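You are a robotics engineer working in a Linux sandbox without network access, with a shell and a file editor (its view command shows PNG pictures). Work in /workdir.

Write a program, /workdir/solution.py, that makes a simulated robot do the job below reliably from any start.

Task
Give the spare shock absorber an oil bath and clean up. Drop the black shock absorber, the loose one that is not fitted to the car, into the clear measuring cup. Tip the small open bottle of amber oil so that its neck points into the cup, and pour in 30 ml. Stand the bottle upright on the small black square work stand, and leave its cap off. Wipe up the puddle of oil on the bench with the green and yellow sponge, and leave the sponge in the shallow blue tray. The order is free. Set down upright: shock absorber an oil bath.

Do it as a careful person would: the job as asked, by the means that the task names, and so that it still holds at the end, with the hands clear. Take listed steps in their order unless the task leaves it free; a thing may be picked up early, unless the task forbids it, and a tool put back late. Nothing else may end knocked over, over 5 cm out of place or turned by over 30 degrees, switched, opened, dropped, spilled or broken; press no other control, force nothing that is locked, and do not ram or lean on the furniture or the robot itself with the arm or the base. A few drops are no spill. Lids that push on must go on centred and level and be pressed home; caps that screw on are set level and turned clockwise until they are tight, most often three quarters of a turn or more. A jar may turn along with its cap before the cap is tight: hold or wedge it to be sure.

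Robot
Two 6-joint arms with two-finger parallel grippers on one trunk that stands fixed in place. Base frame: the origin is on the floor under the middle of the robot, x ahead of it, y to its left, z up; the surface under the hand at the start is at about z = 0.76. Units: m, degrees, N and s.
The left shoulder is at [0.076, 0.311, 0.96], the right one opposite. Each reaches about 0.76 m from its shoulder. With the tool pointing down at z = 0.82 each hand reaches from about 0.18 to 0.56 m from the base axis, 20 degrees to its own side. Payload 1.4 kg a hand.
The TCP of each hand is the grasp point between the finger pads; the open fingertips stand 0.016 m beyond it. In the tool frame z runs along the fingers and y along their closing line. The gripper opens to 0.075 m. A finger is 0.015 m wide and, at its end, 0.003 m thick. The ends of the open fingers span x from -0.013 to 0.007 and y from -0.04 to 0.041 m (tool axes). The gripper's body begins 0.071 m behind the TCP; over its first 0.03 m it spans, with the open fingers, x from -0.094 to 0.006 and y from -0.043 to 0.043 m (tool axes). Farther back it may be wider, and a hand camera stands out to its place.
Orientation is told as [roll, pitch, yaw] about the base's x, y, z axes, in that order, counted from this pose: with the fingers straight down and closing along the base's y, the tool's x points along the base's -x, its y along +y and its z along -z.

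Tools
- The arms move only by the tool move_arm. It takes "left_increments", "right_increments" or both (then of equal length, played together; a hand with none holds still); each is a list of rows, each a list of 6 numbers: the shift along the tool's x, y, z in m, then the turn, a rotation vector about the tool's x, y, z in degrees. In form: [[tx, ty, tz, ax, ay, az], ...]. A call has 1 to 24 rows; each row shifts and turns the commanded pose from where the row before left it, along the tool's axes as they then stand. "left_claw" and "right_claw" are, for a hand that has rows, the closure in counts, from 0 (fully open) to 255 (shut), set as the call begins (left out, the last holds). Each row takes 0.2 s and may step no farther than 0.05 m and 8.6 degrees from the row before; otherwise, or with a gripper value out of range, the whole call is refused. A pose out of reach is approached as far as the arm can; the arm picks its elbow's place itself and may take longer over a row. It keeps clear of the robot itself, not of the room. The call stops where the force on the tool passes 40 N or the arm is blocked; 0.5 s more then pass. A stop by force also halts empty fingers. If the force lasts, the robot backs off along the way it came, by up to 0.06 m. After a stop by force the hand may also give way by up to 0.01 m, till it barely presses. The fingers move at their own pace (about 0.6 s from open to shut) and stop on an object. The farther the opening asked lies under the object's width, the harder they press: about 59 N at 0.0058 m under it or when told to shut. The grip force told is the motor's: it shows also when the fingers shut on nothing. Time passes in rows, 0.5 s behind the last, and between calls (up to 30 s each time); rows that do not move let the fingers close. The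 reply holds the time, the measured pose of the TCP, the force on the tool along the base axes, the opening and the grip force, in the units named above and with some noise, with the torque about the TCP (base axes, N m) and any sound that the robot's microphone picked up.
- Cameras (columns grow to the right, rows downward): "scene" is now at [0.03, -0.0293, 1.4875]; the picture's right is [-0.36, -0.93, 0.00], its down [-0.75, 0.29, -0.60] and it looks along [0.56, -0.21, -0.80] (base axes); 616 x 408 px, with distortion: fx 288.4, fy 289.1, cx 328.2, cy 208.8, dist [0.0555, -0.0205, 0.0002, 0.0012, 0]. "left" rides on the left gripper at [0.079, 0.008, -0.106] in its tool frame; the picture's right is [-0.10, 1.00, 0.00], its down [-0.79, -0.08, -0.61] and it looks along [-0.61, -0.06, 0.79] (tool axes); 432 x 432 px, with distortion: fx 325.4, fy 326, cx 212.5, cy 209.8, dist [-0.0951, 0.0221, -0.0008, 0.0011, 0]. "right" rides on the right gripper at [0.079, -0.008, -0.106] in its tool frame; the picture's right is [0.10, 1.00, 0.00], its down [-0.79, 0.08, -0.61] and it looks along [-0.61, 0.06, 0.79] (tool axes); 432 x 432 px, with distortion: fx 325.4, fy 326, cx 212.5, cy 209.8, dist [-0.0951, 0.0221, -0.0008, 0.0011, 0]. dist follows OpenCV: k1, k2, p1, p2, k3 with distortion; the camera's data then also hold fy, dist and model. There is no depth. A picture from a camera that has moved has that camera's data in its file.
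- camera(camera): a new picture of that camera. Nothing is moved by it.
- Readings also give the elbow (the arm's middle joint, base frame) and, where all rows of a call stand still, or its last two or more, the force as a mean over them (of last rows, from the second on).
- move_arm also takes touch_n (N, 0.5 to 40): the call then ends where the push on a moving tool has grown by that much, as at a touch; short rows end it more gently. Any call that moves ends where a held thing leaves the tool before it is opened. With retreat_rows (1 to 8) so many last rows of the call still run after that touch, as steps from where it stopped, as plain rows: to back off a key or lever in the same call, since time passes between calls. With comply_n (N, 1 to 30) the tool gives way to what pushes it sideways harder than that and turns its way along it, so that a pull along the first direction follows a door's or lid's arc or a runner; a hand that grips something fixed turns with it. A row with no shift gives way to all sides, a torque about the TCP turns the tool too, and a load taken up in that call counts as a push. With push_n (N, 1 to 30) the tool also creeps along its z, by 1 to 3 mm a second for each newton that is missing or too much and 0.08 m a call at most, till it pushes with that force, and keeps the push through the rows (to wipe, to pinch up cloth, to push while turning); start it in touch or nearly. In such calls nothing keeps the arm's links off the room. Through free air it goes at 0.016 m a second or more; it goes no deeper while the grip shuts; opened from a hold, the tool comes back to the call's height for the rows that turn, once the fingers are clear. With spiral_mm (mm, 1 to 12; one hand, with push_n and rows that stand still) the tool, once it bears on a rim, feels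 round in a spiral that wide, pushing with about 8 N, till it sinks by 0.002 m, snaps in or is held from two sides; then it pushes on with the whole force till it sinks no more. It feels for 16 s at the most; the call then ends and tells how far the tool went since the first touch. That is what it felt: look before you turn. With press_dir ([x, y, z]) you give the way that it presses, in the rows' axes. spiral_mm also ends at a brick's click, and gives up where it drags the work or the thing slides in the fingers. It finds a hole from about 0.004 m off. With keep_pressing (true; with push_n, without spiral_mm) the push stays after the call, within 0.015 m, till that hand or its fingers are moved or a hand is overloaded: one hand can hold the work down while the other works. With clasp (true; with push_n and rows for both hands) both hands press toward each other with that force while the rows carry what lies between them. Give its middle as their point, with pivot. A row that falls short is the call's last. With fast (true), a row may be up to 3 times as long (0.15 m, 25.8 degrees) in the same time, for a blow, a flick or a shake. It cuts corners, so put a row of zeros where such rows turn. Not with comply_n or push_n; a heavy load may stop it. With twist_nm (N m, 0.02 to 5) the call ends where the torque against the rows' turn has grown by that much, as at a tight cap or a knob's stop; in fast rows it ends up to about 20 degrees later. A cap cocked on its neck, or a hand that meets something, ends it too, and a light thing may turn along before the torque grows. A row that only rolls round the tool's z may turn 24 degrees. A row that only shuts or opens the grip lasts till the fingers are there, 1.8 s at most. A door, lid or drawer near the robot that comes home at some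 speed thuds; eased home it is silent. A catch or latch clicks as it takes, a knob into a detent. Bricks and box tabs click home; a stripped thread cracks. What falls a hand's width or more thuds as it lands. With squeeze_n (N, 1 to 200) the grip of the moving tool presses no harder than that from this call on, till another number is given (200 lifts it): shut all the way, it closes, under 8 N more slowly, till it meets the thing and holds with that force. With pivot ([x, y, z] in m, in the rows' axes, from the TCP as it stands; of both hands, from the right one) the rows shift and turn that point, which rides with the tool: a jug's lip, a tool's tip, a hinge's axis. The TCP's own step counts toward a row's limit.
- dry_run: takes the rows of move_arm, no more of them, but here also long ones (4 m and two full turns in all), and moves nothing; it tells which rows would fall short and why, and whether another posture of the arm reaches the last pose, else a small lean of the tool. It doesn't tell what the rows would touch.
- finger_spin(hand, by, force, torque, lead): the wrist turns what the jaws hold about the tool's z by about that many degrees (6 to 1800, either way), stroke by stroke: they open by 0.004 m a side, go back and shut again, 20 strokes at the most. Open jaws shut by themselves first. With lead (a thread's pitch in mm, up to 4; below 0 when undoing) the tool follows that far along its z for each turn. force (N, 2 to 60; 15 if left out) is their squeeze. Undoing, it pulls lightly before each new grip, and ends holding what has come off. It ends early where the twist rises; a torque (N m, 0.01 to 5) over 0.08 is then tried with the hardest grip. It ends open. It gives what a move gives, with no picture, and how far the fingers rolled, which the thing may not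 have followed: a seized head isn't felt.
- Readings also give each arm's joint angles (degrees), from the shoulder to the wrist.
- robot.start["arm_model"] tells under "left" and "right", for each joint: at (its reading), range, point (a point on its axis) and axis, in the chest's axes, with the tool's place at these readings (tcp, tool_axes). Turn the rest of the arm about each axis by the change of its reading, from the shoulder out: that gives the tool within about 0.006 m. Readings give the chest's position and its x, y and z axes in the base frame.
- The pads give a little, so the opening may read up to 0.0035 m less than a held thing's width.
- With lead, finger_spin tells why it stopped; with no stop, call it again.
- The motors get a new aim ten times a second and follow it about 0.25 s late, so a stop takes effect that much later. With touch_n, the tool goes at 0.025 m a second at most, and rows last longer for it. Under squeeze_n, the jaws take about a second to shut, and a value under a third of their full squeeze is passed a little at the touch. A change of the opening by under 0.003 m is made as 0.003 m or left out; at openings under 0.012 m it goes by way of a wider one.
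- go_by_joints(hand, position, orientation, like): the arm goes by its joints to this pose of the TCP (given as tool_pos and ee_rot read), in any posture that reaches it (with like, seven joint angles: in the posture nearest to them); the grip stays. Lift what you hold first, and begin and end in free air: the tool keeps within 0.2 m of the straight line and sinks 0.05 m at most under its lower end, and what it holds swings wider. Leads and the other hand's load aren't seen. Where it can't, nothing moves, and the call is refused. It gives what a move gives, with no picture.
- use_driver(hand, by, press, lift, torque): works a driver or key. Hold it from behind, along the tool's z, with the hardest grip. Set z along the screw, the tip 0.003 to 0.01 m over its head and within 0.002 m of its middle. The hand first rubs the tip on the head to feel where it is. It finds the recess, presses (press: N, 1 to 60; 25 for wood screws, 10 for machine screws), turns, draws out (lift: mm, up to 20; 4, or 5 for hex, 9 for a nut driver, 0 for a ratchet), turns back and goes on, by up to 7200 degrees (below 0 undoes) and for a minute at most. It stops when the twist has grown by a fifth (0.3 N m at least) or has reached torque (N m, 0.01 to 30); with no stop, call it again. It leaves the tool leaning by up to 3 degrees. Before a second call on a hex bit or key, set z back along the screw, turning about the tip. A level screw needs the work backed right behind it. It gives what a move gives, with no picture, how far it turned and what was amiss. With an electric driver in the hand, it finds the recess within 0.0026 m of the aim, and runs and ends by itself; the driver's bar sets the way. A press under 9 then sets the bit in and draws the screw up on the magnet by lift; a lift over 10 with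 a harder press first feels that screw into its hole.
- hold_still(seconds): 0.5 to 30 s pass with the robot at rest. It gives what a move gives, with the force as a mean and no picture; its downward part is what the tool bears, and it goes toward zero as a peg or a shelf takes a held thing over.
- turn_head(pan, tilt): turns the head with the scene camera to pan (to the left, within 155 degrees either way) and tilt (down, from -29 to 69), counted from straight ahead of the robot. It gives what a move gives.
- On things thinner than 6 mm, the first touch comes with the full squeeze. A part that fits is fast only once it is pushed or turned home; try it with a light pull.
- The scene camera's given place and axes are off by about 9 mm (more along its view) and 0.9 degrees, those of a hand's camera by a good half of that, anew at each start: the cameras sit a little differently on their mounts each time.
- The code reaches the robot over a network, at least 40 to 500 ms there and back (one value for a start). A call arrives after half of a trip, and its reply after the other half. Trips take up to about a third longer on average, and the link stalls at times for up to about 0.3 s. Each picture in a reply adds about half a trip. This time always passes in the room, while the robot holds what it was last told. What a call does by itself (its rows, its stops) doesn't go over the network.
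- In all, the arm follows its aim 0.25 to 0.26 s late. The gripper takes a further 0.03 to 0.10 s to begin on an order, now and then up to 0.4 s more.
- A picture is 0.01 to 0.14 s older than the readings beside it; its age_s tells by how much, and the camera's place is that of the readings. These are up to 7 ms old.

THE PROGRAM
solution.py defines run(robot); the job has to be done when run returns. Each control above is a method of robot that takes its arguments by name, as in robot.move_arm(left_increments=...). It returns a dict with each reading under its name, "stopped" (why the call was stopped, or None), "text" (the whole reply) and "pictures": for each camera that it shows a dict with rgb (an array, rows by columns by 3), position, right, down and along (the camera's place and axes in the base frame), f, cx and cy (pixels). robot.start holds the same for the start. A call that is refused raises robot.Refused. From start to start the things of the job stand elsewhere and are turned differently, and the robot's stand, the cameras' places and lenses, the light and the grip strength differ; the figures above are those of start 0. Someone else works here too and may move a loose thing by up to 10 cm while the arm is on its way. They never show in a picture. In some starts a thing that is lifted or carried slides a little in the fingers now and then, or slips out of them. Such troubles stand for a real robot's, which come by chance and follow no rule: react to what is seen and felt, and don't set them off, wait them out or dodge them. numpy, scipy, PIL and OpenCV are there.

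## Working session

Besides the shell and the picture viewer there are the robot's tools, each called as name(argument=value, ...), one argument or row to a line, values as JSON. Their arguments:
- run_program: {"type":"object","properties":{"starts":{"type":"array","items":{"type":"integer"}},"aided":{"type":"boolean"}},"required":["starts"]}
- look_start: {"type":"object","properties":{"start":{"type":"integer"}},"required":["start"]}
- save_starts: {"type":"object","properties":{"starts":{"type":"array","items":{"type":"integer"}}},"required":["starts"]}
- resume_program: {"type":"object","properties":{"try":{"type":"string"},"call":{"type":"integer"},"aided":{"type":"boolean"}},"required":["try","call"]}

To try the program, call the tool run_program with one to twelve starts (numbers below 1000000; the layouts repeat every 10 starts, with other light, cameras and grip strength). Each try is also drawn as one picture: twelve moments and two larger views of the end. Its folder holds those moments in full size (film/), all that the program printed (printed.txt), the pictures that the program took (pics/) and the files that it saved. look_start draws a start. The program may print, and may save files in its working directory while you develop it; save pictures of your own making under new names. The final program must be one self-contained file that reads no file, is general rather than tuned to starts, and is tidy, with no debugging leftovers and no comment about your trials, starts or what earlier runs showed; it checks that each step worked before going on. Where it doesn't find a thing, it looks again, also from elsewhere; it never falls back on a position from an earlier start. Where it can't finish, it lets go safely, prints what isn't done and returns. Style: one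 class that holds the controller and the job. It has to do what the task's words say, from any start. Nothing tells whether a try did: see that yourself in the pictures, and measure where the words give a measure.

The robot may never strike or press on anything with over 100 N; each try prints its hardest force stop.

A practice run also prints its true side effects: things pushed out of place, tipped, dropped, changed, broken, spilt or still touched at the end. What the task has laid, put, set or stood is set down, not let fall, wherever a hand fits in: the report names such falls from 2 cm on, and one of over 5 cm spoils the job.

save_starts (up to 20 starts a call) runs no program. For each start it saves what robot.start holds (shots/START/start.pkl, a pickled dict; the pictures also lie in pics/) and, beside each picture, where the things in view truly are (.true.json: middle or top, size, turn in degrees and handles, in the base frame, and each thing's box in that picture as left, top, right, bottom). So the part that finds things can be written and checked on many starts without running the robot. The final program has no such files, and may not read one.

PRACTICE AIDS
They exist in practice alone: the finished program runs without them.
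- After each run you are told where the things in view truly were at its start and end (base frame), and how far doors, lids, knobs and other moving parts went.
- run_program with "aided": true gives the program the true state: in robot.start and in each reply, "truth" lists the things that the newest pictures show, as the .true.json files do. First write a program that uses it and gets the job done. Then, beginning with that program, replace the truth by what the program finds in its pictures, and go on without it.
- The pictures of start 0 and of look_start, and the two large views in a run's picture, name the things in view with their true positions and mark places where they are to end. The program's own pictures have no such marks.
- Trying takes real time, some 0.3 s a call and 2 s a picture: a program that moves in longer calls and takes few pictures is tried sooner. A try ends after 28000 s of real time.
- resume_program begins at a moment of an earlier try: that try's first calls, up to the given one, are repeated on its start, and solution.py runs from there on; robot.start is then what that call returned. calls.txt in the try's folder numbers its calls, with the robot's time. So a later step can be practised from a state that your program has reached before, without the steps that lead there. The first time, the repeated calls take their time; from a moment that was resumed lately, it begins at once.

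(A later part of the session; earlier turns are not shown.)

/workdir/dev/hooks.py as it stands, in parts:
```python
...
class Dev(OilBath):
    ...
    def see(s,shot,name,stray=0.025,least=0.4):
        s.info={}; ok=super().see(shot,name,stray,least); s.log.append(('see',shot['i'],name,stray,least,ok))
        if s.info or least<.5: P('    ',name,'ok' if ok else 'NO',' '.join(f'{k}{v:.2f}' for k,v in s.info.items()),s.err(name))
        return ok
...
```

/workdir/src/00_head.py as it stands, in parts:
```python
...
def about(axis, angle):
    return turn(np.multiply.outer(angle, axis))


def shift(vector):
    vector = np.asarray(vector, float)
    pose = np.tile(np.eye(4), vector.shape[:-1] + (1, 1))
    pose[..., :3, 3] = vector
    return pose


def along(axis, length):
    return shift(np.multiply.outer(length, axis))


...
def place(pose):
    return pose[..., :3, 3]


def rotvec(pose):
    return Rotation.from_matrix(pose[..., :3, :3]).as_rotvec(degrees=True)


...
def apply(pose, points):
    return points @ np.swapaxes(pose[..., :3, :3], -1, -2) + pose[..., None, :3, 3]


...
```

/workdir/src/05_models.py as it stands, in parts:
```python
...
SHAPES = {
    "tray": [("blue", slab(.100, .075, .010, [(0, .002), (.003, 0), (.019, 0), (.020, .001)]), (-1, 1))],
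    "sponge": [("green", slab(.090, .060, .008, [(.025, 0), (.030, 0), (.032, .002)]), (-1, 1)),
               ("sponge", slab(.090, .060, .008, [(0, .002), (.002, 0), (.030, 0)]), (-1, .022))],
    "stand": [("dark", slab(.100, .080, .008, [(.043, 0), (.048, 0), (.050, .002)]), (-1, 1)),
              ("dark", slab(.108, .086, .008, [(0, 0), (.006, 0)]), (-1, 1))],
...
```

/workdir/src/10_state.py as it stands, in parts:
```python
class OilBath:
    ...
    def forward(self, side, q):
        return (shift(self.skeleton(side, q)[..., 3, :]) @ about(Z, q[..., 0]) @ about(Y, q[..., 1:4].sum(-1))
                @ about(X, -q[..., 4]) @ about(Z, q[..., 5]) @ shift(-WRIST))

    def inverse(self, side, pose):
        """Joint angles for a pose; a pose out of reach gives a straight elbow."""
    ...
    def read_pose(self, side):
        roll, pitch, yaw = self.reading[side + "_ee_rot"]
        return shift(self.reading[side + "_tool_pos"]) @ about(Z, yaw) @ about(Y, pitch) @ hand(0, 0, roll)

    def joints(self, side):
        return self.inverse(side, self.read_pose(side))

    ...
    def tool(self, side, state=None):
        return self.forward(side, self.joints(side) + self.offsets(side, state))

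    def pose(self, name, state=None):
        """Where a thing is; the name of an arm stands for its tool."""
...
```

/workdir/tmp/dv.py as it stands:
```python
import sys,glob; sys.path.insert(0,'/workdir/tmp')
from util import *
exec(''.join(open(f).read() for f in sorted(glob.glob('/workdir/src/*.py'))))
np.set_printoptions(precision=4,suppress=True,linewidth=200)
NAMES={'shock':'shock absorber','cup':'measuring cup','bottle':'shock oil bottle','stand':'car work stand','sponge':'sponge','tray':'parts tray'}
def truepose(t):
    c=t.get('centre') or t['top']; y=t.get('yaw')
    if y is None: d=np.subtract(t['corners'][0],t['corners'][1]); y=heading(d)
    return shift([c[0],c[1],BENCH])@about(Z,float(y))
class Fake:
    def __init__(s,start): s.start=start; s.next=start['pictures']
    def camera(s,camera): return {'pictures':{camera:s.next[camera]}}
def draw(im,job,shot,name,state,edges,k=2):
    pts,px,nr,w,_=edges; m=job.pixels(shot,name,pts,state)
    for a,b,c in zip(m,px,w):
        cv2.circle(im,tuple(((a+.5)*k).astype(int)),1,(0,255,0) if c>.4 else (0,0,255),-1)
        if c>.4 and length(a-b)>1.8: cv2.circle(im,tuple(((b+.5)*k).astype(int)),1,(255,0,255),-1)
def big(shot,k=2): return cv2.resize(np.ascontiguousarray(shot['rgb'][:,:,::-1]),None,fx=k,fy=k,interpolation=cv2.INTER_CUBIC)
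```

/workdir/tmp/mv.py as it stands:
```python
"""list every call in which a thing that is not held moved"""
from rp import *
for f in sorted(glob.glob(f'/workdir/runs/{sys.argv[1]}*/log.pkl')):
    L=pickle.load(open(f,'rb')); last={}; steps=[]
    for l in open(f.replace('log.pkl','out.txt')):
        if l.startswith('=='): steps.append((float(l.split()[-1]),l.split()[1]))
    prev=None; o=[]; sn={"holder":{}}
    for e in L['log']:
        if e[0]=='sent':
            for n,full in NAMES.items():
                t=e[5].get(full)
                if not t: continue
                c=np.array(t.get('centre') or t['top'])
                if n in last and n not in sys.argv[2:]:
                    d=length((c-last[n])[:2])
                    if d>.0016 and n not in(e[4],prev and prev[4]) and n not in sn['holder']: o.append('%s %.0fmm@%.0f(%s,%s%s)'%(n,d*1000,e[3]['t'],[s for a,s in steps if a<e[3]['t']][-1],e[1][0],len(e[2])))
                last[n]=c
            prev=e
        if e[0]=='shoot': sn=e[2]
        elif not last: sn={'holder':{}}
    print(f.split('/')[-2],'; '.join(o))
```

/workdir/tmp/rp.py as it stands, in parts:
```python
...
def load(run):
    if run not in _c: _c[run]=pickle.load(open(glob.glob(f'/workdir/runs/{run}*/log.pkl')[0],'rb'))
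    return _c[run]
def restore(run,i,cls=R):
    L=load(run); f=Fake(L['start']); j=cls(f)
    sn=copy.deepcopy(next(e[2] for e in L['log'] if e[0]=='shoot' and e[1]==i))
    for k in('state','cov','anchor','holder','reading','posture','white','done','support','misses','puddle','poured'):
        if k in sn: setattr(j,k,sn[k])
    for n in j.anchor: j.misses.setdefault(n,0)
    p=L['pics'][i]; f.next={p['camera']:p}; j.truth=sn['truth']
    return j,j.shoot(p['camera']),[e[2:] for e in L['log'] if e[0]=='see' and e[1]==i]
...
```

View /workdir/tmp/a.png

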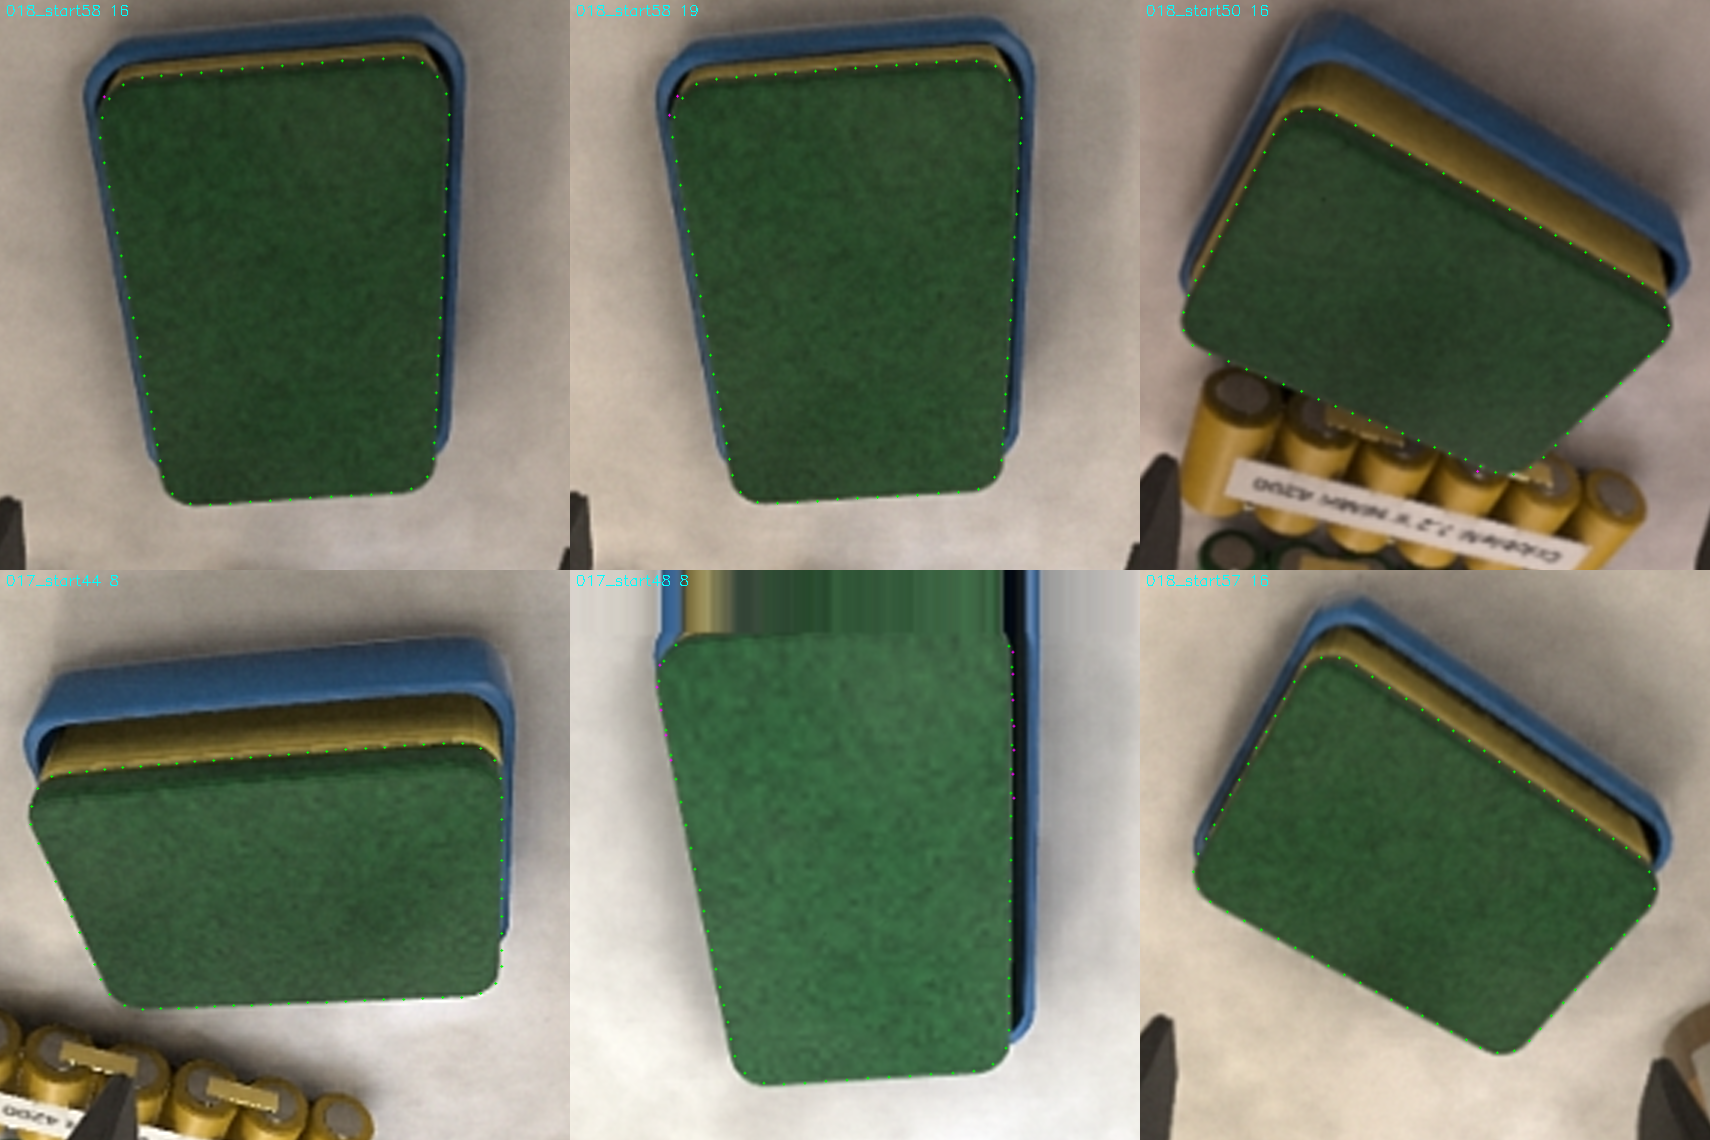

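```bash
cd /workdir/tmp; cat > fl.py <<'EOF'
from rp import *
np.set_printoptions(precision=0,suppress=True,linewidth=200)
g=SHAPES['sponge'][0]; K=float(sys.argv[2])
class R2(R):
    def parts(s,shot,name):
        return [('green',g[1]*K,g[2])] if s.support.get(name)=='tray' else super().parts(shot,name)
for f in sorted(glob.glob(f'/workdir/runs/{sys.argv[1]}*/log.pkl')):
    run=f.split('/')[-2]; L=load(run); n=0; t0=None
    for e in L['log']:
        if e[0]!='shoot': continue
        sn=e[2]
        if t0 is None and 'parts tray' in sn['truth']: t0=np.array(sn['truth']['parts tray']['centre'])
        if L['pics'][e[1]]['camera']=='right' and sn['support'].get('sponge')=='tray' and n<int(sys.argv[3]):
            n+=1
            j,sh,sees=restore(run,e[1],R2); tr,sp=j.truth['parts tray'],j.truth['sponge']
            j.last=None; a=j.see(sh,'tray',.005,.35); qa=j.last and j.last[4]; j.last=None
            b=j.see(sh,'sponge'); qb=j.last and j.last[4]
            rel=np.linalg.inv(j.pose('tray'))@j.pose('sponge')
            d=apply(about(Z,-tr['yaw']),np.array([sp['centre']])-tr['centre'])[0]*1000
            print(run[-2:],e[1],'z%.0f'%(sp['centre'][2]*1000-760),d[:2],'mv',(np.array(tr['centre'])-t0)[:2]*1000,'| tray',int(a),qa and round(qa,2),'| sp',int(b),qb and round(qb,2),place(rel)*1000,rotvec(rel@about(Z,180. if rel[0,0]<0 else 0.)))
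EOF
python fl.py 018 1.033 4
```

```text
50 13 z27 [-0. -2.] mv [ 0. -3.] | tray 1 0.57 | sp 1 0.85 [ 3. -2.  8.] [ 0. -7. -0.]
50 15 z27 [-0. -2.] mv [ 0. -3.] | tray 1 0.62 | sp 1 0.99 [ 0.  2. 15.] [-2. -9. -0.]
50 16 z20 [ 0. -2.] mv [ 5. -3.] | tray 1 0.8 | sp 1 0.99 [-3.  0.  7.] [-2.  1. -0.]
50 18 z20 [ 0. -2.] mv [ 5. -3.] | tray 1 0.89 | sp 1 0.99 [-3.  2. 10.] [-3.  1. -0.]
51 13 z27 [2. 1.] mv [-3.  2.] | tray 1 0.83 | sp 1 0.82 [ 3. -1. 16.] [-0.  8.  1.]
51 15 z27 [2. 1.] mv [-3.  2.] | tray 1 0.71 | sp 1 0.99 [-3.  3. 15.] [-1.  9.  1.]
51 16 z27 [2. 1.] mv [13.  4.] | tray 0 0.28 | sp 1 0.97 [-14. -11.  14.] [-2. 11. -1.]
51 18 z27 [2. 1.] mv [13.  4.] | tray 1 0.86 | sp 1 0.98 [-4.  6. 17.] [-1. 11. -1.]
52 13 z27 [0. 0.] mv [2. 1.] | tray 1 0.49 | sp 1 0.99 [ 5.  0. 16.] [0. 8. 0.]
52 15 z27 [0. 0.] mv [2. 1.] | tray 1 0.68 | sp 1 0.99 [-2.  2. 13.] [-3. 10. -0.]
52 16 z20 [-1.  2.] mv [6. 1.] | tray 1 0.66 | sp 1 0.98 [1. 1. 6.] [-2. -1.  0.]
52 18 z20 [-1.  2.] mv [6. 1.] | tray 1 0.88 | sp 1 0.99 [1. 3. 9.] [-2. -1.  0.]
54 13 z27 [-1. -2.] mv [-3. -3.] | tray 1 0.73 | sp 1 0.93 [ 2. -2.  7.] [-2. -7. -1.]
54 15 z27 [-1. -2.] mv [-3. -3.] | tray 1 0.73 | sp 1 0.99 [ 3. -1.  9.] [ -2. -10.  -1.]
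54 16 z20 [ 0. -2.] mv [ 8. -7.] | tray 0 0.24 | sp 1 0.99 [-8. -9.  4.] [-2. -0.  1.]
54 18 z20 [ 0. -2.] mv [ 8. -7.] | tray 1 0.75 | sp 1 0.99 [0. 3. 8.] [-2. -0.  1.]
55 13 z27 [-2. -2.] mv [0. 0.] | tray 1 0.76 | sp 1 1.0 [ 4. -0. 16.] [-0.  9.  1.]
55 15 z27 [-2. -2.] mv [0. 0.] | tray 1 0.78 | sp 1 0.99 [ 2.  3. 17.] [-1.  9.  1.]
55 16 z28 [-5. -1.] mv [17.  5.] | tray 0 0.18 | sp 1 0.98 [-20.  -6.  14.] [-1. 10. -2.]
55 18 z28 [-5. -1.] mv [17.  5.] | tray 1 0.84 | sp 1 0.99 [-2.  4. 17.] [-1. 10. -1.]
56 13 z27 [0. 0.] mv [0. 0.] | tray 0 0.27 | sp 1 0.8 [-5. -2. 14.] [ 0. -8.  0.]
56 15 z27 [0. 0.] mv [0. 0.] | tray 1 0.72 | sp 1 0.98 [-3.  3. 14.] [-0. -8.  0.]
56 16 z27 [ 2. -1.] mv [17.  4.] | tray 0 0.3 | sp 1 0.93 [16. -5. 14.] [-1. -9.  3.]
56 18 z27 [ 2. -1.] mv [17.  4.] | tray 1 0.84 | sp 1 0.94 [-3.  4. 17.] [-1. -9.  1.]
57 13 z27 [-0.  1.] mv [ 0. -3.] | tray 1 0.72 | sp 1 1.0 [ 3. -1.  7.] [ 0. -7. -1.]
57 15 z27 [-0.  1.] mv [ 0. -3.] | tray 1 0.65 | sp 1 0.98 [1. 0. 9.] [-1. -7. -2.]
57 16 z20 [0. 2.] mv [ 2. -1.] | tray 1 0.67 | sp 1 0.99 [-2. -0.  5.] [-1.  1. -1.]
57 18 z20 [0. 2.] mv [ 2. -1.] | tray 1 0.79 | sp 1 1.0 [-3.  2.  8.] [-1.  1. -1.]
58 13 z27 [0. 0.] mv [3. 2.] | tray 1 0.41 | sp 1 0.98 [-4. -1. 15.] [ 0. -8.  0.]
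58 15 z27 [0. 0.] mv [3. 2.] | tray 1 0.61 | sp 1 0.99 [-2.  1. 16.] [ 0. -7.  0.]
58 16 z20 [0. 0.] mv [0. 1.] | tray 1 0.83 | sp 1 0.99 [-5. -0.  8.] [-1.  4. -0.]
58 18 z20 [0. 0.] mv [0. 1.] | tray 1 0.83 | sp 1 0.99 [-6. -0. 11.] [-1.  3. -0.]
59 13 z27 [0. 0.] mv [ 1. -1.] | tray 1 0.51 | sp 1 1.0 [-3. -1. 13.] [-0. -8.  0.]
59 15 z27 [0. 0.] mv [ 1. -1.] | tray 1 0.7 | sp 1 0.97 [ 1.  2. 13.] [-2. -9. -0.]
59 16 z20 [-1. -1.] mv [6. 1.] | tray 1 0.76 | sp 1 0.97 [-2.  1.  6.] [-2.  1. -0.]
59 18 z20 [-1. -1.] mv [6. 1.] | tray 1 0.8 | sp 1 0.98 [-3.  3.  9.] [-2.  1. -0.]
```

```bash
cd /workdir/tmp; cat > pr.py <<'EOF'
from rp import *
np.set_printoptions(precision=1,suppress=True,linewidth=220)
for f in sorted(glob.glob(f'/workdir/runs/{sys.argv[1]}*/log.pkl')):
    run=f.split('/')[-2]; L=load(run); n=0; j=OilBath(Fake(L['start'])); prev=None
    for e in L['log']:
        if e[0]=='shoot': sn=e[2]
        if e[0]=='sent' and e[1]=='right' and e[4] is None and abs(e[3]['right_opening']-.034)<.003:
            j.reading=e[3]; j.state=sn['state']; j.anchor=sn['anchor']
            tip=place(j.tool('right')@along(Z,.016))
            if tip[2]<.81 and n<int(sys.argv[2]):
                n+=1; q=j.joints('right'); qc=j.inverse('right',e[2][-1]); J=(place(j.forward('right',q+1e-3*np.eye(6))@along(Z,.016))-place(j.forward('right',q)@along(Z,.016)))/np.radians(1e-3)
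                sp,tr=e[5]['sponge'],e[5]['parts tray']; rel=place(np.linalg.inv(j.pose('tray'))@shift(tip))
                print(run[-2:],'tip',rel*1000,'cmd-read',(place(e[2][-1])-place(j.read_pose('right')))*1000,'dq',qc-q,'-Jz cm',-J[:,2]*100,'F',e[3]['right_contact_force'],'z',round(sp['centre'][2]*1000-760),'traymv',(np.array(tr['centre'])-prev[5]['parts tray']['centre'])[:2]*1000,'el %.0f'%q[2])
        if e[0]=='sent': prev=e
EOF
python pr.py 018 2
```

```text
50 tip [32.2 -5.7 28.1] cmd-read [ -8.9  -5.6 -30.5] dq [-0.1  3.1  0.5 -0.5 -1.  -0.1] -Jz cm [-0.  51.4 28.3  3.6 -4.9 -0.1] F [0.5, 0.0, 8.2] z 20 traymv [3. 1.] el 40
50 tip [-19.5  -4.2  27.4] cmd-read [ -6.2   0.7 -26.4] dq [ 0.1  2.5  1.3 -2.1  0.   0.2] -Jz cm [-0.  48.9 26.7  2.4 -4.9 -0.1] F [-7.2, -1.2, 7.5] z 19 traymv [0. 0.] el 48
51 tip [-28.9 -13.4  34.8] cmd-read [-14.4  -5.  -36.4] dq [-0.1  3.1  0.8  0.7  1.   0.2] -Jz cm [-0.  56.5 32.8  8.   7.7 -0.1] F [-0.8, 0.1, 7.6] z 22 traymv [9. 0.] el 37
51 tip [ 18.6 -10.3  28.6] cmd-read [ -9.6  -5.5 -27.5] dq [-0.2  2.8 -0.1  0.9  0.7  0.3] -Jz cm [-0.  54.6 31.2  6.6  8.2 -0.1] F [0.5, 1.4, 5.6] z 25 traymv [7. 2.] el 40
52 tip [-31.3  -7.8  26.4] cmd-read [-10.9  -1.  -28.5] dq [-0.   2.1  2.2 -1.8  1.  -0.1] -Jz cm [-0.  50.5 28.5  4.3  6.5  0.3] F [-2.6, -0.1, 8.6] z 19 traymv [1. 1.] el 50
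52 tip [19.6 -6.2 25.7] cmd-read [ -9.5   0.8 -27.1] dq [ 0.2  2.5  1.2 -1.5  1.1  0.3] -Jz cm [-0.  48.3 27.1  3.4  6.9  0.3] F [0.3, 0.9, 7.8] z 19 traymv [0. 0.] el 56
54 tip [22.1 -9.1 26.5] cmd-read [-10.9  -2.5 -29.1] dq [-0.1  2.5  0.7  0.1  1.3  0.3] -Jz cm [-0.  54.5 30.3  5.6  9.9  0.6] F [-2.3, -0.5, 5.6] z 19 traymv [ 7. -3.] el 35
54 tip [-26.6  -9.2  28.1] cmd-read [-12.5   0.4 -32.1] dq [ 0.   2.1  2.1 -1.   1.6 -0. ] -Jz cm [-0.  55.4 31.3  6.6  9.7  0.6] F [4.5, 1.5, 5.8] z 19 traymv [ 6. -1.] el 36
55 tip [-39.6  -7.7  36.5] cmd-read [-18.3  -3.8 -39.1] dq [ 0.1  2.9  0.7  2.   0.5 -0.1] -Jz cm [-0.  61.2 38.2 14.   3.6 -0.4] F [-3.5, -0.1, 6.7] z 24 traymv [10.  1.] el 46
55 tip [12.4 -6.9 27.9] cmd-read [-16.1  -2.2 -29.3] dq [0.3 2.1 1.3 0.8 0.2 0.1] -Jz cm [-0.  56.8 35.9 13.1  4.  -0.4] F [-0.9, -0.6, 5.1] z 26 traymv [8. 3.] el 63
56 tip [ 39.8 -10.   39.6] cmd-read [-18.1  -3.7 -36.8] dq [-0.1  2.6  0.9  1.7 -0.2 -0.2] -Jz cm [-0.  62.3 38.  13.7 -4.2 -0. ] F [-5.1, -0.7, 5.9] z 23 traymv [11.  4.] el 38
56 tip [-15.8  -5.7  27.4] cmd-read [-15.2  -3.  -28.9] dq [-0.2  2.3  0.9  0.9 -0.2 -0.1] -Jz cm [-0.  57.1 35.1 12.5 -4.6 -0.1] F [-1.1, -1.5, 5.1] z 25 traymv [6. 1.] el 60
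57 tip [33.7 -4.2 23.4] cmd-read [ -8.2  -4.8 -21.4] dq [-0.1  2.3  1.1 -1.2 -1.5  0. ] -Jz cm [-0.  40.1 23.7  2.5 -8.4 -0.2] F [-0.4, 0.0, 9.1] z 20 traymv [1. 0.] el 84
57 tip [-16.4  -3.5  24.3] cmd-read [ -5.9  -3.5 -20.8] dq [-0.1  2.5  0.8 -1.6 -1.3 -0.1] -Jz cm [-0.  37.5 22.1  1.3 -8.4 -0.2] F [-2.0, -0.4, 8.9] z 19 traymv [0. 0.] el 89
58 tip [26.4  0.4 23.4] cmd-read [ -3.2  -0.4 -22.4] dq [ 0.   2.3  0.7 -1.7  0.2 -0.2] -Jz cm [-0.  48.6 25.9  1.1  0.6  0.1] F [1.0, 1.1, 7.1] z 20 traymv [-2.  0.] el 41
58 tip [-23.2  -0.5  23.7] cmd-read [ -2.3  -1.2 -22.8] dq [ 0.   2.6  0.9 -2.5 -0.3  0.1] -Jz cm [-0.  43.7 24.6  1.1  0.6  0.1] F [-2.0, 0.4, 8.3] z 19 traymv [0. 0.] el 65
59 tip [31.  -6.6 29.2] cmd-read [ -8.2  -3.7 -28.3] dq [-0.1  2.5  0.7 -0.6 -1.6  0.4] -Jz cm [ -0.   52.6  28.6   4.  -10.6   0. ] F [-2.8, -0.2, 4.9] z 20 traymv [2. 0.] el 38
59 tip [-18.5  -5.   27.1] cmd-read [ -8.3  -2.6 -28.7] dq [ 0.   2.3  1.2 -1.4 -1.9  0.4] -Jz cm [ -0.   50.4  26.9   2.6 -10.9   0.1] F [0.8, -0.6, 5.9] z 19 traymv [2. 1.] el 42
```

```bash
cd /workdir; for s in 50 51 52 54 55 56 57 58 59; do echo "--- $s"; grep -E "pulse|pour plan|stroke|STOPPED|REMARK|rebased|WRONG|bathed|releasing (sh|bo)" runs/018_start$s/out.txt | cut -c1-150; done; cd tmp; python mv.py 018 "parts tray" sponge
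```

```text
--- 50
  stroke 45.0 1.0 0.065 0.03 0.0419 34.6301
  pour plan 60.0 15.0 [0.1207 0.062  0.0474 0.03   0.0217 0.0259] 90.0 0.42 16.0 0.13 0.0387 29.0964
  pulse 70.0 75.0 0 0.0 0.0
  pulse 75.0 80.0 0 0.0 0.0
  pulse 80.0 85.0 0 2.6314 2.6314
  pulse 84.1229 92.1229 0 12.8083 15.4397
  pulse 87.8534 93.5158 0 13.3942 28.8339
  pulse 89.051 89.951 0 1.0112 29.8451
  releasing bottle e(10 3 -1) t0/1 [0.617, 0.1, 0.864] 1 tool [0.627  0.103  0.8639] open 0.0432 [-1.7, 0.4, 0.3]
  releasing shock e(6 -0 -1) [0.504, 0.145, 0.802] 78 tool [0.5082 0.1492 0.8248] open 0.0151 [0.4, 1.1, 1.2]
  bathed 0.1962
--- 51
  stroke 0.0 1.0 0.065 0.02 0.0241 26.5625
  pour plan -120.0 -15.0 [0.1207 0.062  0.0474 0.03   0.0221 0.0265] 100.0 0.38 16.0 0.1134 0.0388 28.1173
  pulse 70.0 75.0 0 0.0 0.0
  pulse 75.0 80.0 0 0.0 0.0
  pulse 80.0 85.0 0 0.2592 0.2592
  pulse 84.9136 89.9136 0 9.0315 9.2907
  pulse 86.9031 94.9031 0 19.0687 28.3594
  pulse 88.5469 89.4469 0 0.8939 29.2533
  pulse 89.1489 90.0489 0 2.0193 31.2726
  releasing bottle e(-5 13 2) t0/6 [0.667, 0.145, 0.865] 6 tool [0.6626 0.1581 0.868 ] open 0.0419 [-0.1, 0.1, 1.8]
  STOPPED stopped in row 4 (left hand): the held thing left the tool; the commanded pose is now the  0.0 2.2
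  releasing shock e(-11 5 -3) [0.439, 0.183, 0.818] 51 tool [0.4287 0.187  0.8354] open 0.0152 [0.2, -0.6, 0.7]
  bathed 0.1782
--- 52
  STOPPED stopped in row 3 (right hand): the held thing left the tool; the commanded pose is now the 0.04 6.1
  stroke 45.0 -1.0 0.065 0.02 0.0357 43.7375
  rebased [ 0.005  -0.0016  0.0091] [ 0.071   0.9347 -0.1688]
  rebased [-0.0053 -0.0016 -0.0075] [ 0.0714 -0.8195  0.1545]
  rebased [-0.005  -0.0061 -0.0052] [ 0.6555 -1.2009  0.0726]
  pour plan -105.0 -15.0 [0.1207 0.062  0.0474 0.03   0.0184 0.0216] 90.0 0.42 16.0 0.1197 0.0412 28.4866
  pulse 70.0 75.0 0 0.0 0.0
  pulse 75.0 80.0 0 0.0 0.0
  pulse 80.0 85.0 0 0.0 0.0
  pulse 85.0 90.0 0 6.713 6.713
  pulse 87.7623 95.7623 0 13.3373 20.0503
  pulse 91.3166 95.1859 0 8.3075 28.3579
  pulse 92.4167 93.3167 0 2.6087 30.9666
  releasing bottle e(-5 -6 0) t1/1 [0.666, 0.098, 0.864] 1 tool [0.6586 0.0925 0.8627] open 0.0424 [0.5, 1.6, 1.4]
  rebased [0.0051 0.0038 0.0028] [-0.3453  2.0007 -0.4508]
  releasing shock e(-8 0 -3) [0.554, 0.268, 0.816] 51 tool [0.5475 0.2644 0.8319] open 0.0152 [0.9, -1.1, 1.4]
  bathed 0.1381
  rebased [ 0.0017 -0.0021  0.0089] [ 1.4156 -0.1744 -0.4675]
--- 54
  STOPPED stopped in row 1 (right hand): the held thing left the tool; the commanded pose is now the 0.0395 6.9
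  stroke 75.0 -1.0 0.065 0.0 0.0353 37.2148
  rebased [ 0.0077 -0.0004  0.0056] [-0.0233  1.0728  0.4245]
  rebased [-0.0085 -0.005  -0.0028] [ 0.5232 -1.018   0.0327]
  pour plan -105.0 -30.0 [0.121  0.0646 0.0497 0.0317 0.0293 0.0436] 80.0 0.42 16.0 0.1196 0.045 32.0248
  pulse 70.0 75.0 0 0.0 0.0
  pulse 75.0 80.0 0 0.0 0.0
  pulse 80.0 85.0 0 0.0 0.0
  pulse 85.0 90.0 0 1.1202 1.1202
  pulse 89.6266 97.6266 0 14.1684 15.2886
  pulse 92.9038 98.6249 0 13.3949 28.6835
  pulse 94.16 95.06 0 1.7544 30.4379
  releasing bottle e(-1 4 2) t1/0 [0.709, 0.056, 0.864] 0 tool [0.7076 0.0605 0.8637] open 0.0416 [5.1, -1.5, 0.9]
  releasing shock e(-3 5 -3) [0.589, 0.133, 0.82] 54 tool [0.5857 0.1447 0.833 ] open 0.015 [-0.7, 0.4, 1.5]
  bathed 0.1007
--- 55
  stroke 45.0 -1.0 0.065 0.01 0.0291 15.112
  rebased [0.0059 0.0006 0.0073] [0.0226 0.7308 0.2911]
  rebased [-0.0062  0.0004 -0.0074] [ 0.2264 -0.9119 -0.2706]
  rebased [-0.0091 -0.0002 -0.0042] [ 0.1079 -1.4061 -0.0271]
  pour plan -90.0 -30.0 [0.121  0.0646 0.0502 0.032  0.0299 0.0372] 70.0 0.46 16.0 0.1214 0.0316 32.7397
  rebased [0.0185 0.0071 0.0025] [-1.1056  1.7021  1.9213]
  pulse 70.0 75.0 0 0.0 0.0
  pulse 75.0 80.0 0 0.0 0.0
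  pulse 80.0 85.0 0 0.0 0.0
  pulse 85.0 90.0 0 7.8135 7.8135
  pulse 87.3955 95.3955 0 16.315 24.1285
  pulse 89.9572 92.2405 0 2.9309 27.0593
  pulse 91.2636 92.4072 0 2.27 29.3293
  releasing bottle e(-6 -6 1) t1/1 [0.72, 0.149, 0.864] 1 tool [0.714  0.1434 0.8663] open 0.0426 [-3.2, 1.1, 1.9]
  releasing shock e(-8 -5 -2) [0.617, 0.318, 0.805] 77 tool [0.6064 0.3105 0.8262] open 0.0154 [-0.5, -0.5, 2.0]
  bathed 0.1171
--- 56
  stroke 15.0 1.0 0.065 0.04 0.052 56.1261
  pour plan -105.0 -15.0 [0.1207 0.062  0.0474 0.03   0.0184 0.0203] 90.0 0.42 16.0 0.1198 0.0415 28.748
  pulse 70.0 75.0 0 0.0 0.0
  pulse 75.0 80.0 0 0.0 0.0
  pulse 80.0 85.0 0 0.0 0.0
  pulse 85.0 90.0 0 3.3921 3.3921
  pulse 88.8693 96.8693 0 12.5125 15.9046
  pulse 92.6985 98.18 0 12.6723 28.5769
  pulse 93.9559 94.8559 0 1.8832 30.4601
  releasing bottle e(7 11 3) t1/0 [0.72, 0.051, 0.864] 0 tool [0.726  0.0629 0.8671] open 0.0431 [-0.2, 0.1, 1.5]
  releasing shock e(2 10 -4) [0.572, 0.157, 0.824] 50 tool [0.5741 0.1646 0.8393] open 0.0152 [-0.2, 1.5, 0.5]
  bathed 0.1725
--- 57
  stroke 75.0 -1.0 0.065 0.03 0.0306 15.1883
  pour plan 60.0 15.0 [0.1207 0.062  0.0474 0.03   0.0221 0.0276] 100.0 0.38 16.0 0.1193 0.0444 28.1009
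  pulse 70.0 75.0 0 0.0 0.0
  pulse 75.0 80.0 0 0.0 0.0
  pulse 80.0 85.0 0 0.7032 0.7032
  pulse 84.7656 92.7656 0 14.3375 15.0407
  pulse 87.9864 93.8039 0 13.5336 28.5744
  pulse 89.2927 90.1927 0 1.9753 30.5497
  releasing bottle e(-3 -2 -1) t0/1 [0.616, 0.101, 0.864] 1 tool [0.6133 0.0992 0.862 ] open 0.0426 [-0.7, 0.0, 1.9]
  releasing shock e(-6 1 -1) [0.491, 0.154, 0.801] 77 tool [0.4838 0.1571 0.8258] open 0.0151 [0.3, 0.5, 1.3]
  bathed 0.2044
--- 58
  stroke 60.0 -1.0 0.065 0.04 0.0318 34.0651
  pour plan -105.0 -15.0 [0.1207 0.062  0.0474 0.03   0.0217 0.0257] 90.0 0.42 16.0 0.1185 0.041 29.0835
  pulse 70.0 75.0 0 0.0 0.0
  pulse 75.0 80.0 0 0.0 0.0
  pulse 80.0 85.0 0 0.0 0.0
  pulse 85.0 90.0 0 5.9503 5.9503
  pulse 88.0166 96.0166 0 12.1721 18.1224
  pulse 91.9592 96.5783 0 12.4656 30.588
  releasing bottle e(5 2 3) t1/1 [0.62, 0.148, 0.864] 1 tool [0.6259 0.1498 0.8662] open 0.0428 [-0.9, -1.0, 3.1]
  releasing shock e(1 0 -1) [0.496, 0.252, 0.803] 77 tool [0.4938 0.2494 0.8244] open 0.0153 [2.9, -2.0, 0.8]
  bathed 0.1995
--- 59
  STOPPED stopped in row 1 (right hand): the held thing left the tool; the commanded pose is now the 0.0397 6.3
  stroke 30.0 1.0 0.065 0.04 0.0332 56.4915
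  pour plan -105.0 -15.0 [0.1207 0.062  0.0474 0.03   0.0223 0.033 ] 80.0 0.42 16.0 0.1115 0.0483 29.8745
  pulse 70.0 75.0 0 0.0 0.0
  pulse 75.0 80.0 0 0.0 0.0
  pulse 80.0 85.0 0 2.0973 2.0973
  pulse 84.3009 92.3009 0 14.4397 16.5369
  pulse 87.4877 92.7233 0 12.8751 29.4121
  releasing bottle e(4 -1 1) t1/1 [0.666, 0.052, 0.864] 1 tool [0.668  0.0524 0.8587] open 0.0419 [-1.4, 1.3, 2.7]
  releasing shock e(3 -5 -4) [0.539, 0.176, 0.808] 59 tool [0.539  0.1724 0.8262] open 0.0154 [-0.6, 0.5, 1.6]
  bathed 0.1559
018_start50 tray 7mm@87(stow_sponge,r12); tray 4mm@91(stow_sponge,r16); tray 3mm@118(seat_sponge,r13); tray 2mm@120(seat_sponge,r5); tray 3mm@127(seat_sponge,r5); tray 4mm@155(seat_sponge,r13); tray 2mm@157(seat_sponge,r5); tray 3mm@162(seat_sponge,r13); tray 4mm@192(seat_sponge,r14); tray 4mm@194(seat_sponge,r5); tray 2mm@265(seat_sponge,r14); tray 2mm@267(seat_sponge,r5); tray 2mm@272(seat_sponge,r14); tray 2mm@305(seat_sponge,r5); tray 3mm@311(seat_sponge,r14); tray 2mm@313(seat_sponge,r5)
018_start51 tray 6mm@74(stow_sponge,r13); tray 4mm@77(stow_sponge,r13); tray 4mm@79(stow_sponge,r1); tray 9mm@103(seat_sponge,r14); tray 7mm@109(seat_sponge,r13); tray 3mm@134(seat_sponge,r13); tray 12mm@140(seat_sponge,r13); tray 3mm@174(seat_sponge,r14); tray 3mm@200(seat_sponge,r14); tray 4mm@206(seat_sponge,r14); tray 2mm@239(seat_sponge,r13); tray 2mm@267(seat_sponge,r14); tray 4mm@274(seat_sponge,r14); tray 2mm@276(seat_sponge,r6); shock 2mm@382(bathe_shock,l1); shock 2mm@405(bathe_shock,l1); cup 3mm@419(bathe_shock,l1)
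018_start52 tray 4mm@77(stow_sponge,r13); tray 5mm@80(stow_sponge,r13); tray 3mm@115(seat_sponge,r5); tray 2mm@144(seat_sponge,r5); tray 5mm@187(seat_sponge,r5); tray 4mm@216(seat_sponge,r5); tray 2mm@223(seat_sponge,r6); tray 3mm@252(seat_sponge,r6); tray 2mm@259(seat_sponge,r5); tray 3mm@286(seat_sponge,r6); tray 3mm@293(seat_sponge,r6); cup 2mm@421(bathe_shock,l1); cup 2mm@423(bathe_shock,l7)
018_start53 bottle 68mm@80(pour,l24); shock 2mm@329(bathe_shock,l1)
018_start54 tray 4mm@76(stow_sponge,r17); tray 4mm@79(stow_sponge,r13); tray 6mm@80(stow_sponge,r1); tray 8mm@106(seat_sponge,r14); tray 3mm@108(seat_sponge,r5); tray 6mm@113(seat_sponge,r14); tray 6mm@139(seat_sponge,r13); tray 2mm@141(seat_sponge,r6); tray 7mm@146(seat_sponge,r14); tray 5mm@172(seat_sponge,r15); tray 9mm@178(seat_sponge,r14); tray 10mm@203(seat_sponge,r12); tray 2mm@204(seat_sponge,r6); tray 11mm@209(seat_sponge,r14); tray 2mm@234(seat_sponge,r14); tray 6mm@240(seat_sponge,r13); tray 4mm@266(seat_sponge,r13); tray 2mm@267(seat_sponge,r6); tray 4mm@272(seat_sponge,r15)
018_start55 tray 8mm@77(stow_sponge,r11); tray 7mm@80(stow_sponge,r13); tray 4mm@82(stow_sponge,r1); tray 10mm@106(seat_sponge,r14); tray 9mm@113(seat_sponge,r13); tray 4mm@138(seat_sponge,r13); tray 9mm@144(seat_sponge,r13); tray 5mm@170(seat_sponge,r13); tray 5mm@177(seat_sponge,r13); tray 4mm@210(seat_sponge,r15); tray 8mm@242(seat_sponge,r14); tray 5mm@274(seat_sponge,r15)
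018_start56 tray 4mm@78(stow_sponge,r10); tray 4mm@82(stow_sponge,r20); tray 12mm@105(seat_sponge,r14); tray 2mm@107(seat_sponge,r7); tray 6mm@112(seat_sponge,r13); tray 2mm@114(seat_sponge,r5); tray 7mm@135(seat_sponge,r15); tray 4mm@143(seat_sponge,r13); tray 6mm@166(seat_sponge,r14); tray 6mm@196(seat_sponge,r14); tray 2mm@198(seat_sponge,r6); tray 9mm@228(seat_sponge,r14); tray 9mm@258(seat_sponge,r14); tray 2mm@260(seat_sponge,r6); tray 2mm@266(seat_sponge,r13); shock 3mm@400(bathe_shock,l1)
018_start57 tray 7mm@80(stow_sponge,r10); tray 4mm@84(stow_sponge,r13); tray 2mm@118(seat_sponge,r6); tray 2mm@145(seat_sponge,r6); tray 2mm@152(seat_sponge,r6); tray 2mm@180(seat_sponge,r6); tray 2mm@256(seat_sponge,r6)
018_start58 tray 4mm@81(stow_sponge,r16); tray 2mm@102(seat_sponge,r13); tray 2mm@138(seat_sponge,r6)
018_start59 tray 2mm@76(stow_sponge,r14); tray 2mm@79(stow_sponge,r14); tray 2mm@103(seat_sponge,r14); tray 2mm@105(seat_sponge,r5); tray 2mm@109(seat_sponge,r13); tray 4mm@111(seat_sponge,r5); tray 3mm@136(seat_sponge,r13); tray 6mm@142(seat_sponge,r14); tray 4mm@169(seat_sponge,r14); tray 2mm@171(seat_sponge,r5); tray 6mm@175(seat_sponge,r14); tray 2mm@177(seat_sponge,r5); tray 3mm@201(seat_sponge,r14); tray 5mm@207(seat_sponge,r13); tray 3mm@230(seat_sponge,r12); tray 2mm@232(seat_sponge,r5); bottle 4mm@296(pour,l1)
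```

```bash
cd /workdir; awk '/== pour/{p=1} p' runs/018_start51/out.txt | grep -v -E "tray|sponge|stand |shock " | cut -c1-140 | head -62; echo; awk '/== pour/{p=1} p' runs/018_start56/out.txt | grep -v -E "tray|sponge|stand |shock " | cut -c1-140 | head -36
```

```text
== pour 288.7
#33 left t=293.9
     left ok q0.73 s0.07 u0.07 
     bottle ok q0.56 s10.10 u11.30 e(-5 8 0)
#34 left t=296.0
     left ok q0.72 s0.04 u0.04 
     bottle ok q0.57 s4.08 u3.84 e(-5 9 0)
  grasping bottle e(-5 9 0) [0.62, 0.008, 0.814] 0 tool [0.6148 0.0154 0.8157] open 0.075 [-6.9, 2.6, 2.4]
#35 left t=302.5
     bottle ok q0.82 s0.05 u1.32 e(-4 8 3) t0/1
  pour plan -120.0 -15.0 [0.1207 0.062  0.0474 0.03   0.0221 0.0265] 100.0 0.38 16.0 0.1134 0.0388 28.1173
#36 right t=311.8
     right ok q0.75 s0.06 u0.06 
     cup ok q0.78 s0.05 u0.17 e(-7 5 0)
#37 right t=315.7
     cup ok q0.73 s0.02 u0.13 e(-7 5 0)
#38 left t=315.7
     bottle ok q0.77 s1.05 u2.43 e(-10 3 -2) t64/63
#39 right t=318.1
     cup ok q0.73 s0.02 u0.03 e(-7 5 0)
  pulse 70.0 75.0 0 0.0 0.0
#40 left t=318.1
     bottle ok q0.79 s0.88 u1.24 e(-11 4 -3) t59/59
#41 right t=320.5
     cup ok q0.73 s0.02 u0.09 e(-7 5 0)
  pulse 75.0 80.0 0 0.0 0.0
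#42 left t=320.5
     bottle ok q0.76 s0.85 u0.91 e(-9 5 -2) t64/65
#43 right t=323.0
     cup ok q0.73 s0.07 u0.05 e(-7 5 0)
  level 0.0002 [ 0.1926 -0.1675] 0.5029 -0.5174
  pulse 80.0 85.0 0 0.2592 0.2592
#44 left t=323.0
     bottle ok q0.76 s0.67 u1.02 e(-10 4 -3) t69/70
#45 right t=325.6
     cup ok q0.58 s0.04 u0.26 e(-7 5 0)
  level 0.0069 [ 0.2277 -0.4057] 0.9164 -0.0976
  pulse 84.9136 89.9136 0 9.0315 9.2907
#46 left t=325.6
     bottle ok q0.67 s0.57 u0.31 e(-10 5 -3) t74/75
#47 right t=328.7
     cup ok q0.49 s0.05 u0.11 e(-7 6 0)
  level 0.0197 [ 0.1088 -1.7899] 0.9286 -0.0091
  pulse 86.9031 94.9031 0 19.0687 28.3594
#48 left t=328.7
     bottle ok q0.63 s0.72 u0.35 e(-10 3 -3) t76/78
#49 right t=331.0
     cup ok q0.53 s0.04 u0.07 e(-7 6 0)
  level 0.0202 [ 0.1613 -1.5271] 0.9244 -0.0072
  pulse 88.5469 89.4469 0 0.8939 29.2533
#50 left t=331.0
     bottle ok q0.59 s0.53 u0.20 e(-11 3 -4) t78/79
#51 right t=333.4
     cup ok q0.50 s0.04 u0.03 e(-7 6 0)
  level 0.0215 [ 0.2174 -1.4277] 0.9103 -0.0058
  pulse 89.1489 90.0489 0 2.0193 31.2726
== stand_bottle 342.2
#52 left t=347.6
     bottle ok q0.87 s0.40 u2.07 e(-2 7 2) t20/14
#53 left t=350.6
     bottle ok q0.78 s0.54 u1.01 e(-4 13 1) t0/6
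  releasing bottle e(-5 13 2) t0/6 [0.667, 0.145, 0.865] 6 tool [0.6626 0.1581 0.868 ] open 0.0419 [-0.1, 0.1, 1.8]

== pour 277.9
#33 left t=283.5
     left ok q0.73 s0.10 u0.10 
     bottle NO q0.28 s10.73 e(8 9 0)
  TROUBLE RuntimeError('the bottle is not where it was expected')
== regroup 283.5
#34 scene t=291.8
     bottle ok q1.00 s0.01 u0.01 e(8 9 0)
     cup ok q0.99 s0.00 u0.00 e(2 7 0)
== pour 291.8
#35 left t=297.4
     left ok q0.75 s0.07 u0.07 
     bottle NO q0.21 s8.42 e(8 9 0)
  TROUBLE RuntimeError('the bottle is not where it was expected')
== regroup 297.4
#36 scene t=305.6
     bottle ok q1.00 s0.01 u0.01 e(8 9 0)
     cup ok q1.00 s0.00 u0.01 e(2 7 0)
== pour 305.6
#37 left t=311.2
     left ok q0.74 s0.06 u0.06 
     bottle NO q0.21 s7.62 e(8 9 0)
#38 left t=313.6
     left ok q0.74 s0.04 u0.04 
     bottle ok q0.92 s5.03 u15.70 e(3 3 0)
  grasping bottle e(3 3 0) [0.652, -0.041, 0.814] 0 tool [ 0.6567 -0.0362  0.818 ] open 0.075 [3.7, -2.1, -0.5]
#39 left t=321.3
     bottle ok q0.89 s0.02 u0.66 e(6 6 3) t1/1
  pour plan -105.0 -15.0 [0.1207 0.062  0.0474 0.03   0.0184 0.0203] 90.0 0.42 16.0 0.1198 0.0415 28.748
#40 right t=330.4
     right ok q0.67 s0.07 u0.07 
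     cup ok q0.97 s0.28 u2.52 e(3 9 0)
#41 right t=334.3
     cup ok q0.95 s0.21 u0.79 e(3 9 0)
#42 left t=334.3
     bottle ok q0.87 s0.07 u0.82 e(0 4 -1) t65/65
```

```bash
cd /workdir; grep -B4 -A2 rebased runs/018_start55/out.txt | grep -E "^#|==|rebased" | cut -c1-120; cat tmp/jq.py
```

```text
#15 right t=98.1
  rebased [0.0059 0.0006 0.0073] [0.0226 0.7308 0.2911]
#16 right t=118.2
== seat_sponge 125.7
  rebased [-0.0062  0.0004 -0.0074] [ 0.2264 -0.9119 -0.2706]
#18 right t=130.2
#30 right t=259.4
  rebased [-0.0091 -0.0002 -0.0042] [ 0.1079 -1.4061 -0.0271]
#31 right t=278.9
#35 left t=303.1
  rebased [0.0185 0.0071 0.0025] [-1.1056  1.7021  1.9213]
#36 right t=313.0
"""python tmp/jq.py RUN t0 t1 side : commanded vs reached joints"""
from rp import *
L=load(sys.argv[1]); t0,t1=float(sys.argv[2]),float(sys.argv[3])
j=R(Fake(L['start']))
np.set_printoptions(precision=1,suppress=True,linewidth=200)
for e in L['log']:
    if e[0]=='shoot': j.state=e[2]['state']
    if e[0]=='sent' and t0<=e[3]['t']<=t1 and e[1]==sys.argv[4]:
        side=e[1]; r=j.reading=e[3]
        q=j.inverse(side,e[2])
        print(r['t'],len(e[2]),'cmd',q[-1],'got',j.joints(side),'rd',r[side+'_joint angles'],'min',q.min(0),'max',q.max(0),r['stopped'] or '')
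```

```bash
cd /workdir/tmp; python jq.py 018_start55 96 132 right | cut -c1-110; python jq.py 018_start55 303 314 right | cut -c1-110;  python jq.py 018_start55 303 314 left | cut -c1-110; python rp.py 018_start56:33,37,38+018_start51:33,34,35,52,53 bottle 1.1
```

```text
98.1 17 cmd [14.8 48.3 46.5 56.9  1.   0.8] got [14.6 48.5 45.7 57.6  1.4  0.7] rd [14.7, 48.4, 0.0, 59.6, 43.
99.6 1 cmd [14.8 48.3 46.5 56.9  1.   0.8] got [14.6 48.5 45.7 57.6  1.5  0.6] rd [14.6, 48.4, 0.0, 59.6, 43.8
102.2 9 cmd [ 18.3  59.   40.5  43.3 -21.9  29.8] got [ 18.1  58.4  39.8  43.8 -21.5  29.7] rd [18.1, 58.4, 0.
105.7 14 cmd [ 18.1  63.6  46.2  33.7 -21.6  29.2] got [ 18.1  60.7  45.6  31.6 -22.2  29.2] rd [18.1, 60.7, 0
107.8 7 cmd [ 18.2  57.6  39.7  44.8 -20.9  29.8] got [ 18.   58.6  40.2  44.3 -21.   29.7] rd [18.1, 58.6, 0.
109.5 5 cmd [ 21.6  46.9  59.7  36.2 -23.5  32.9] got [ 21.3  48.2  59.   36.7 -23.1  32.5] rd [21.3, 48.3, 0.
112.8 13 cmd [ 21.7  54.4  64.2  26.1 -23.7  32.9] got [ 21.4  52.3  62.9  25.3 -23.9  32.8] rd [21.4, 52.3, 0
114.8 6 cmd [ 21.8  47.3  58.9  37.1 -23.   32.2] got [ 21.4  48.   60.   36.2 -23.   32.4] rd [21.4, 48.0, 0.
117.0 8 cmd [14.3 47.  45.9 57.9  1.3 -0.2] got [14.4 47.1 46.1 57.7  1.  -0.2] rd [14.4, 47.0, 0.0, 60.0, 43.
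118.2 1 cmd [14.2 46.4 45.  58.6  1.3 -0.6] got [14.3 47.1 46.1 57.7  1.3 -0.2] rd [14.4, 47.0, 0.0, 60.0, 43.
120.4 6 cmd [14.2 49.2 28.8 73.4  1.3 -0.6] got [14.3 48.2 32.2 71.   1.4 -0.2] rd [14.3, 48.2, 0.0, 46.0, 57.
124.5 17 cmd [-44.8   1.   76.4  92.4   8.2 -44.2] got [-44.3   1.7  77.   91.6   7.1 -43.5] rd [-44.3, 1.7, 0
130.2 17 cmd [15.  47.8 47.4 56.4  0.7  0.4] got [14.7 47.7 48.6 56.1  1.3  0.2] rd [14.7, 47.7, 0.0, 62.5, 42
131.7 1 cmd [14.9 48.5 47.9 56.   1.   0.6] got [14.6 47.6 48.7 55.9  1.3  0.2] rd [14.7, 47.7, 0.0, 62.3, 42.
313.0 21 cmd [ 29.6  34.7  73.6  23.1  31.8 -27.5] got [ 29.4  33.6  72.9  23.2  31.1 -28.4] rd [29.4, 33.6, 0
303.1 6 cmd [-26.   52.5  58.9   4.4   2.6  -1.9] got [-25.9  54.3  59.5   4.6   2.4  -1.8] rd [25.8, 54.4, 0.
308.0 17 cmd [  7.5  45.9  47.4  59.2 -20.   70.3] got [  7.5  45.6  48.1  59.2 -20.2  69.9] rd [-7.5, 45.6, 0
018_start56 33 bottle False [ 0.28 10.73]
018_start56 37 bottle False [0.21 7.62]
018_start56 38 bottle True [0.92 5.03]
018_start51 33 bottle True [ 0.56 10.1 ]
018_start51 34 bottle True [0.57 4.08]
018_start51 35 bottle True [0.82 0.05]
018_start51 52 bottle True [0.87 0.4 ]
018_start51 53 bottle True [0.78 0.54]
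```

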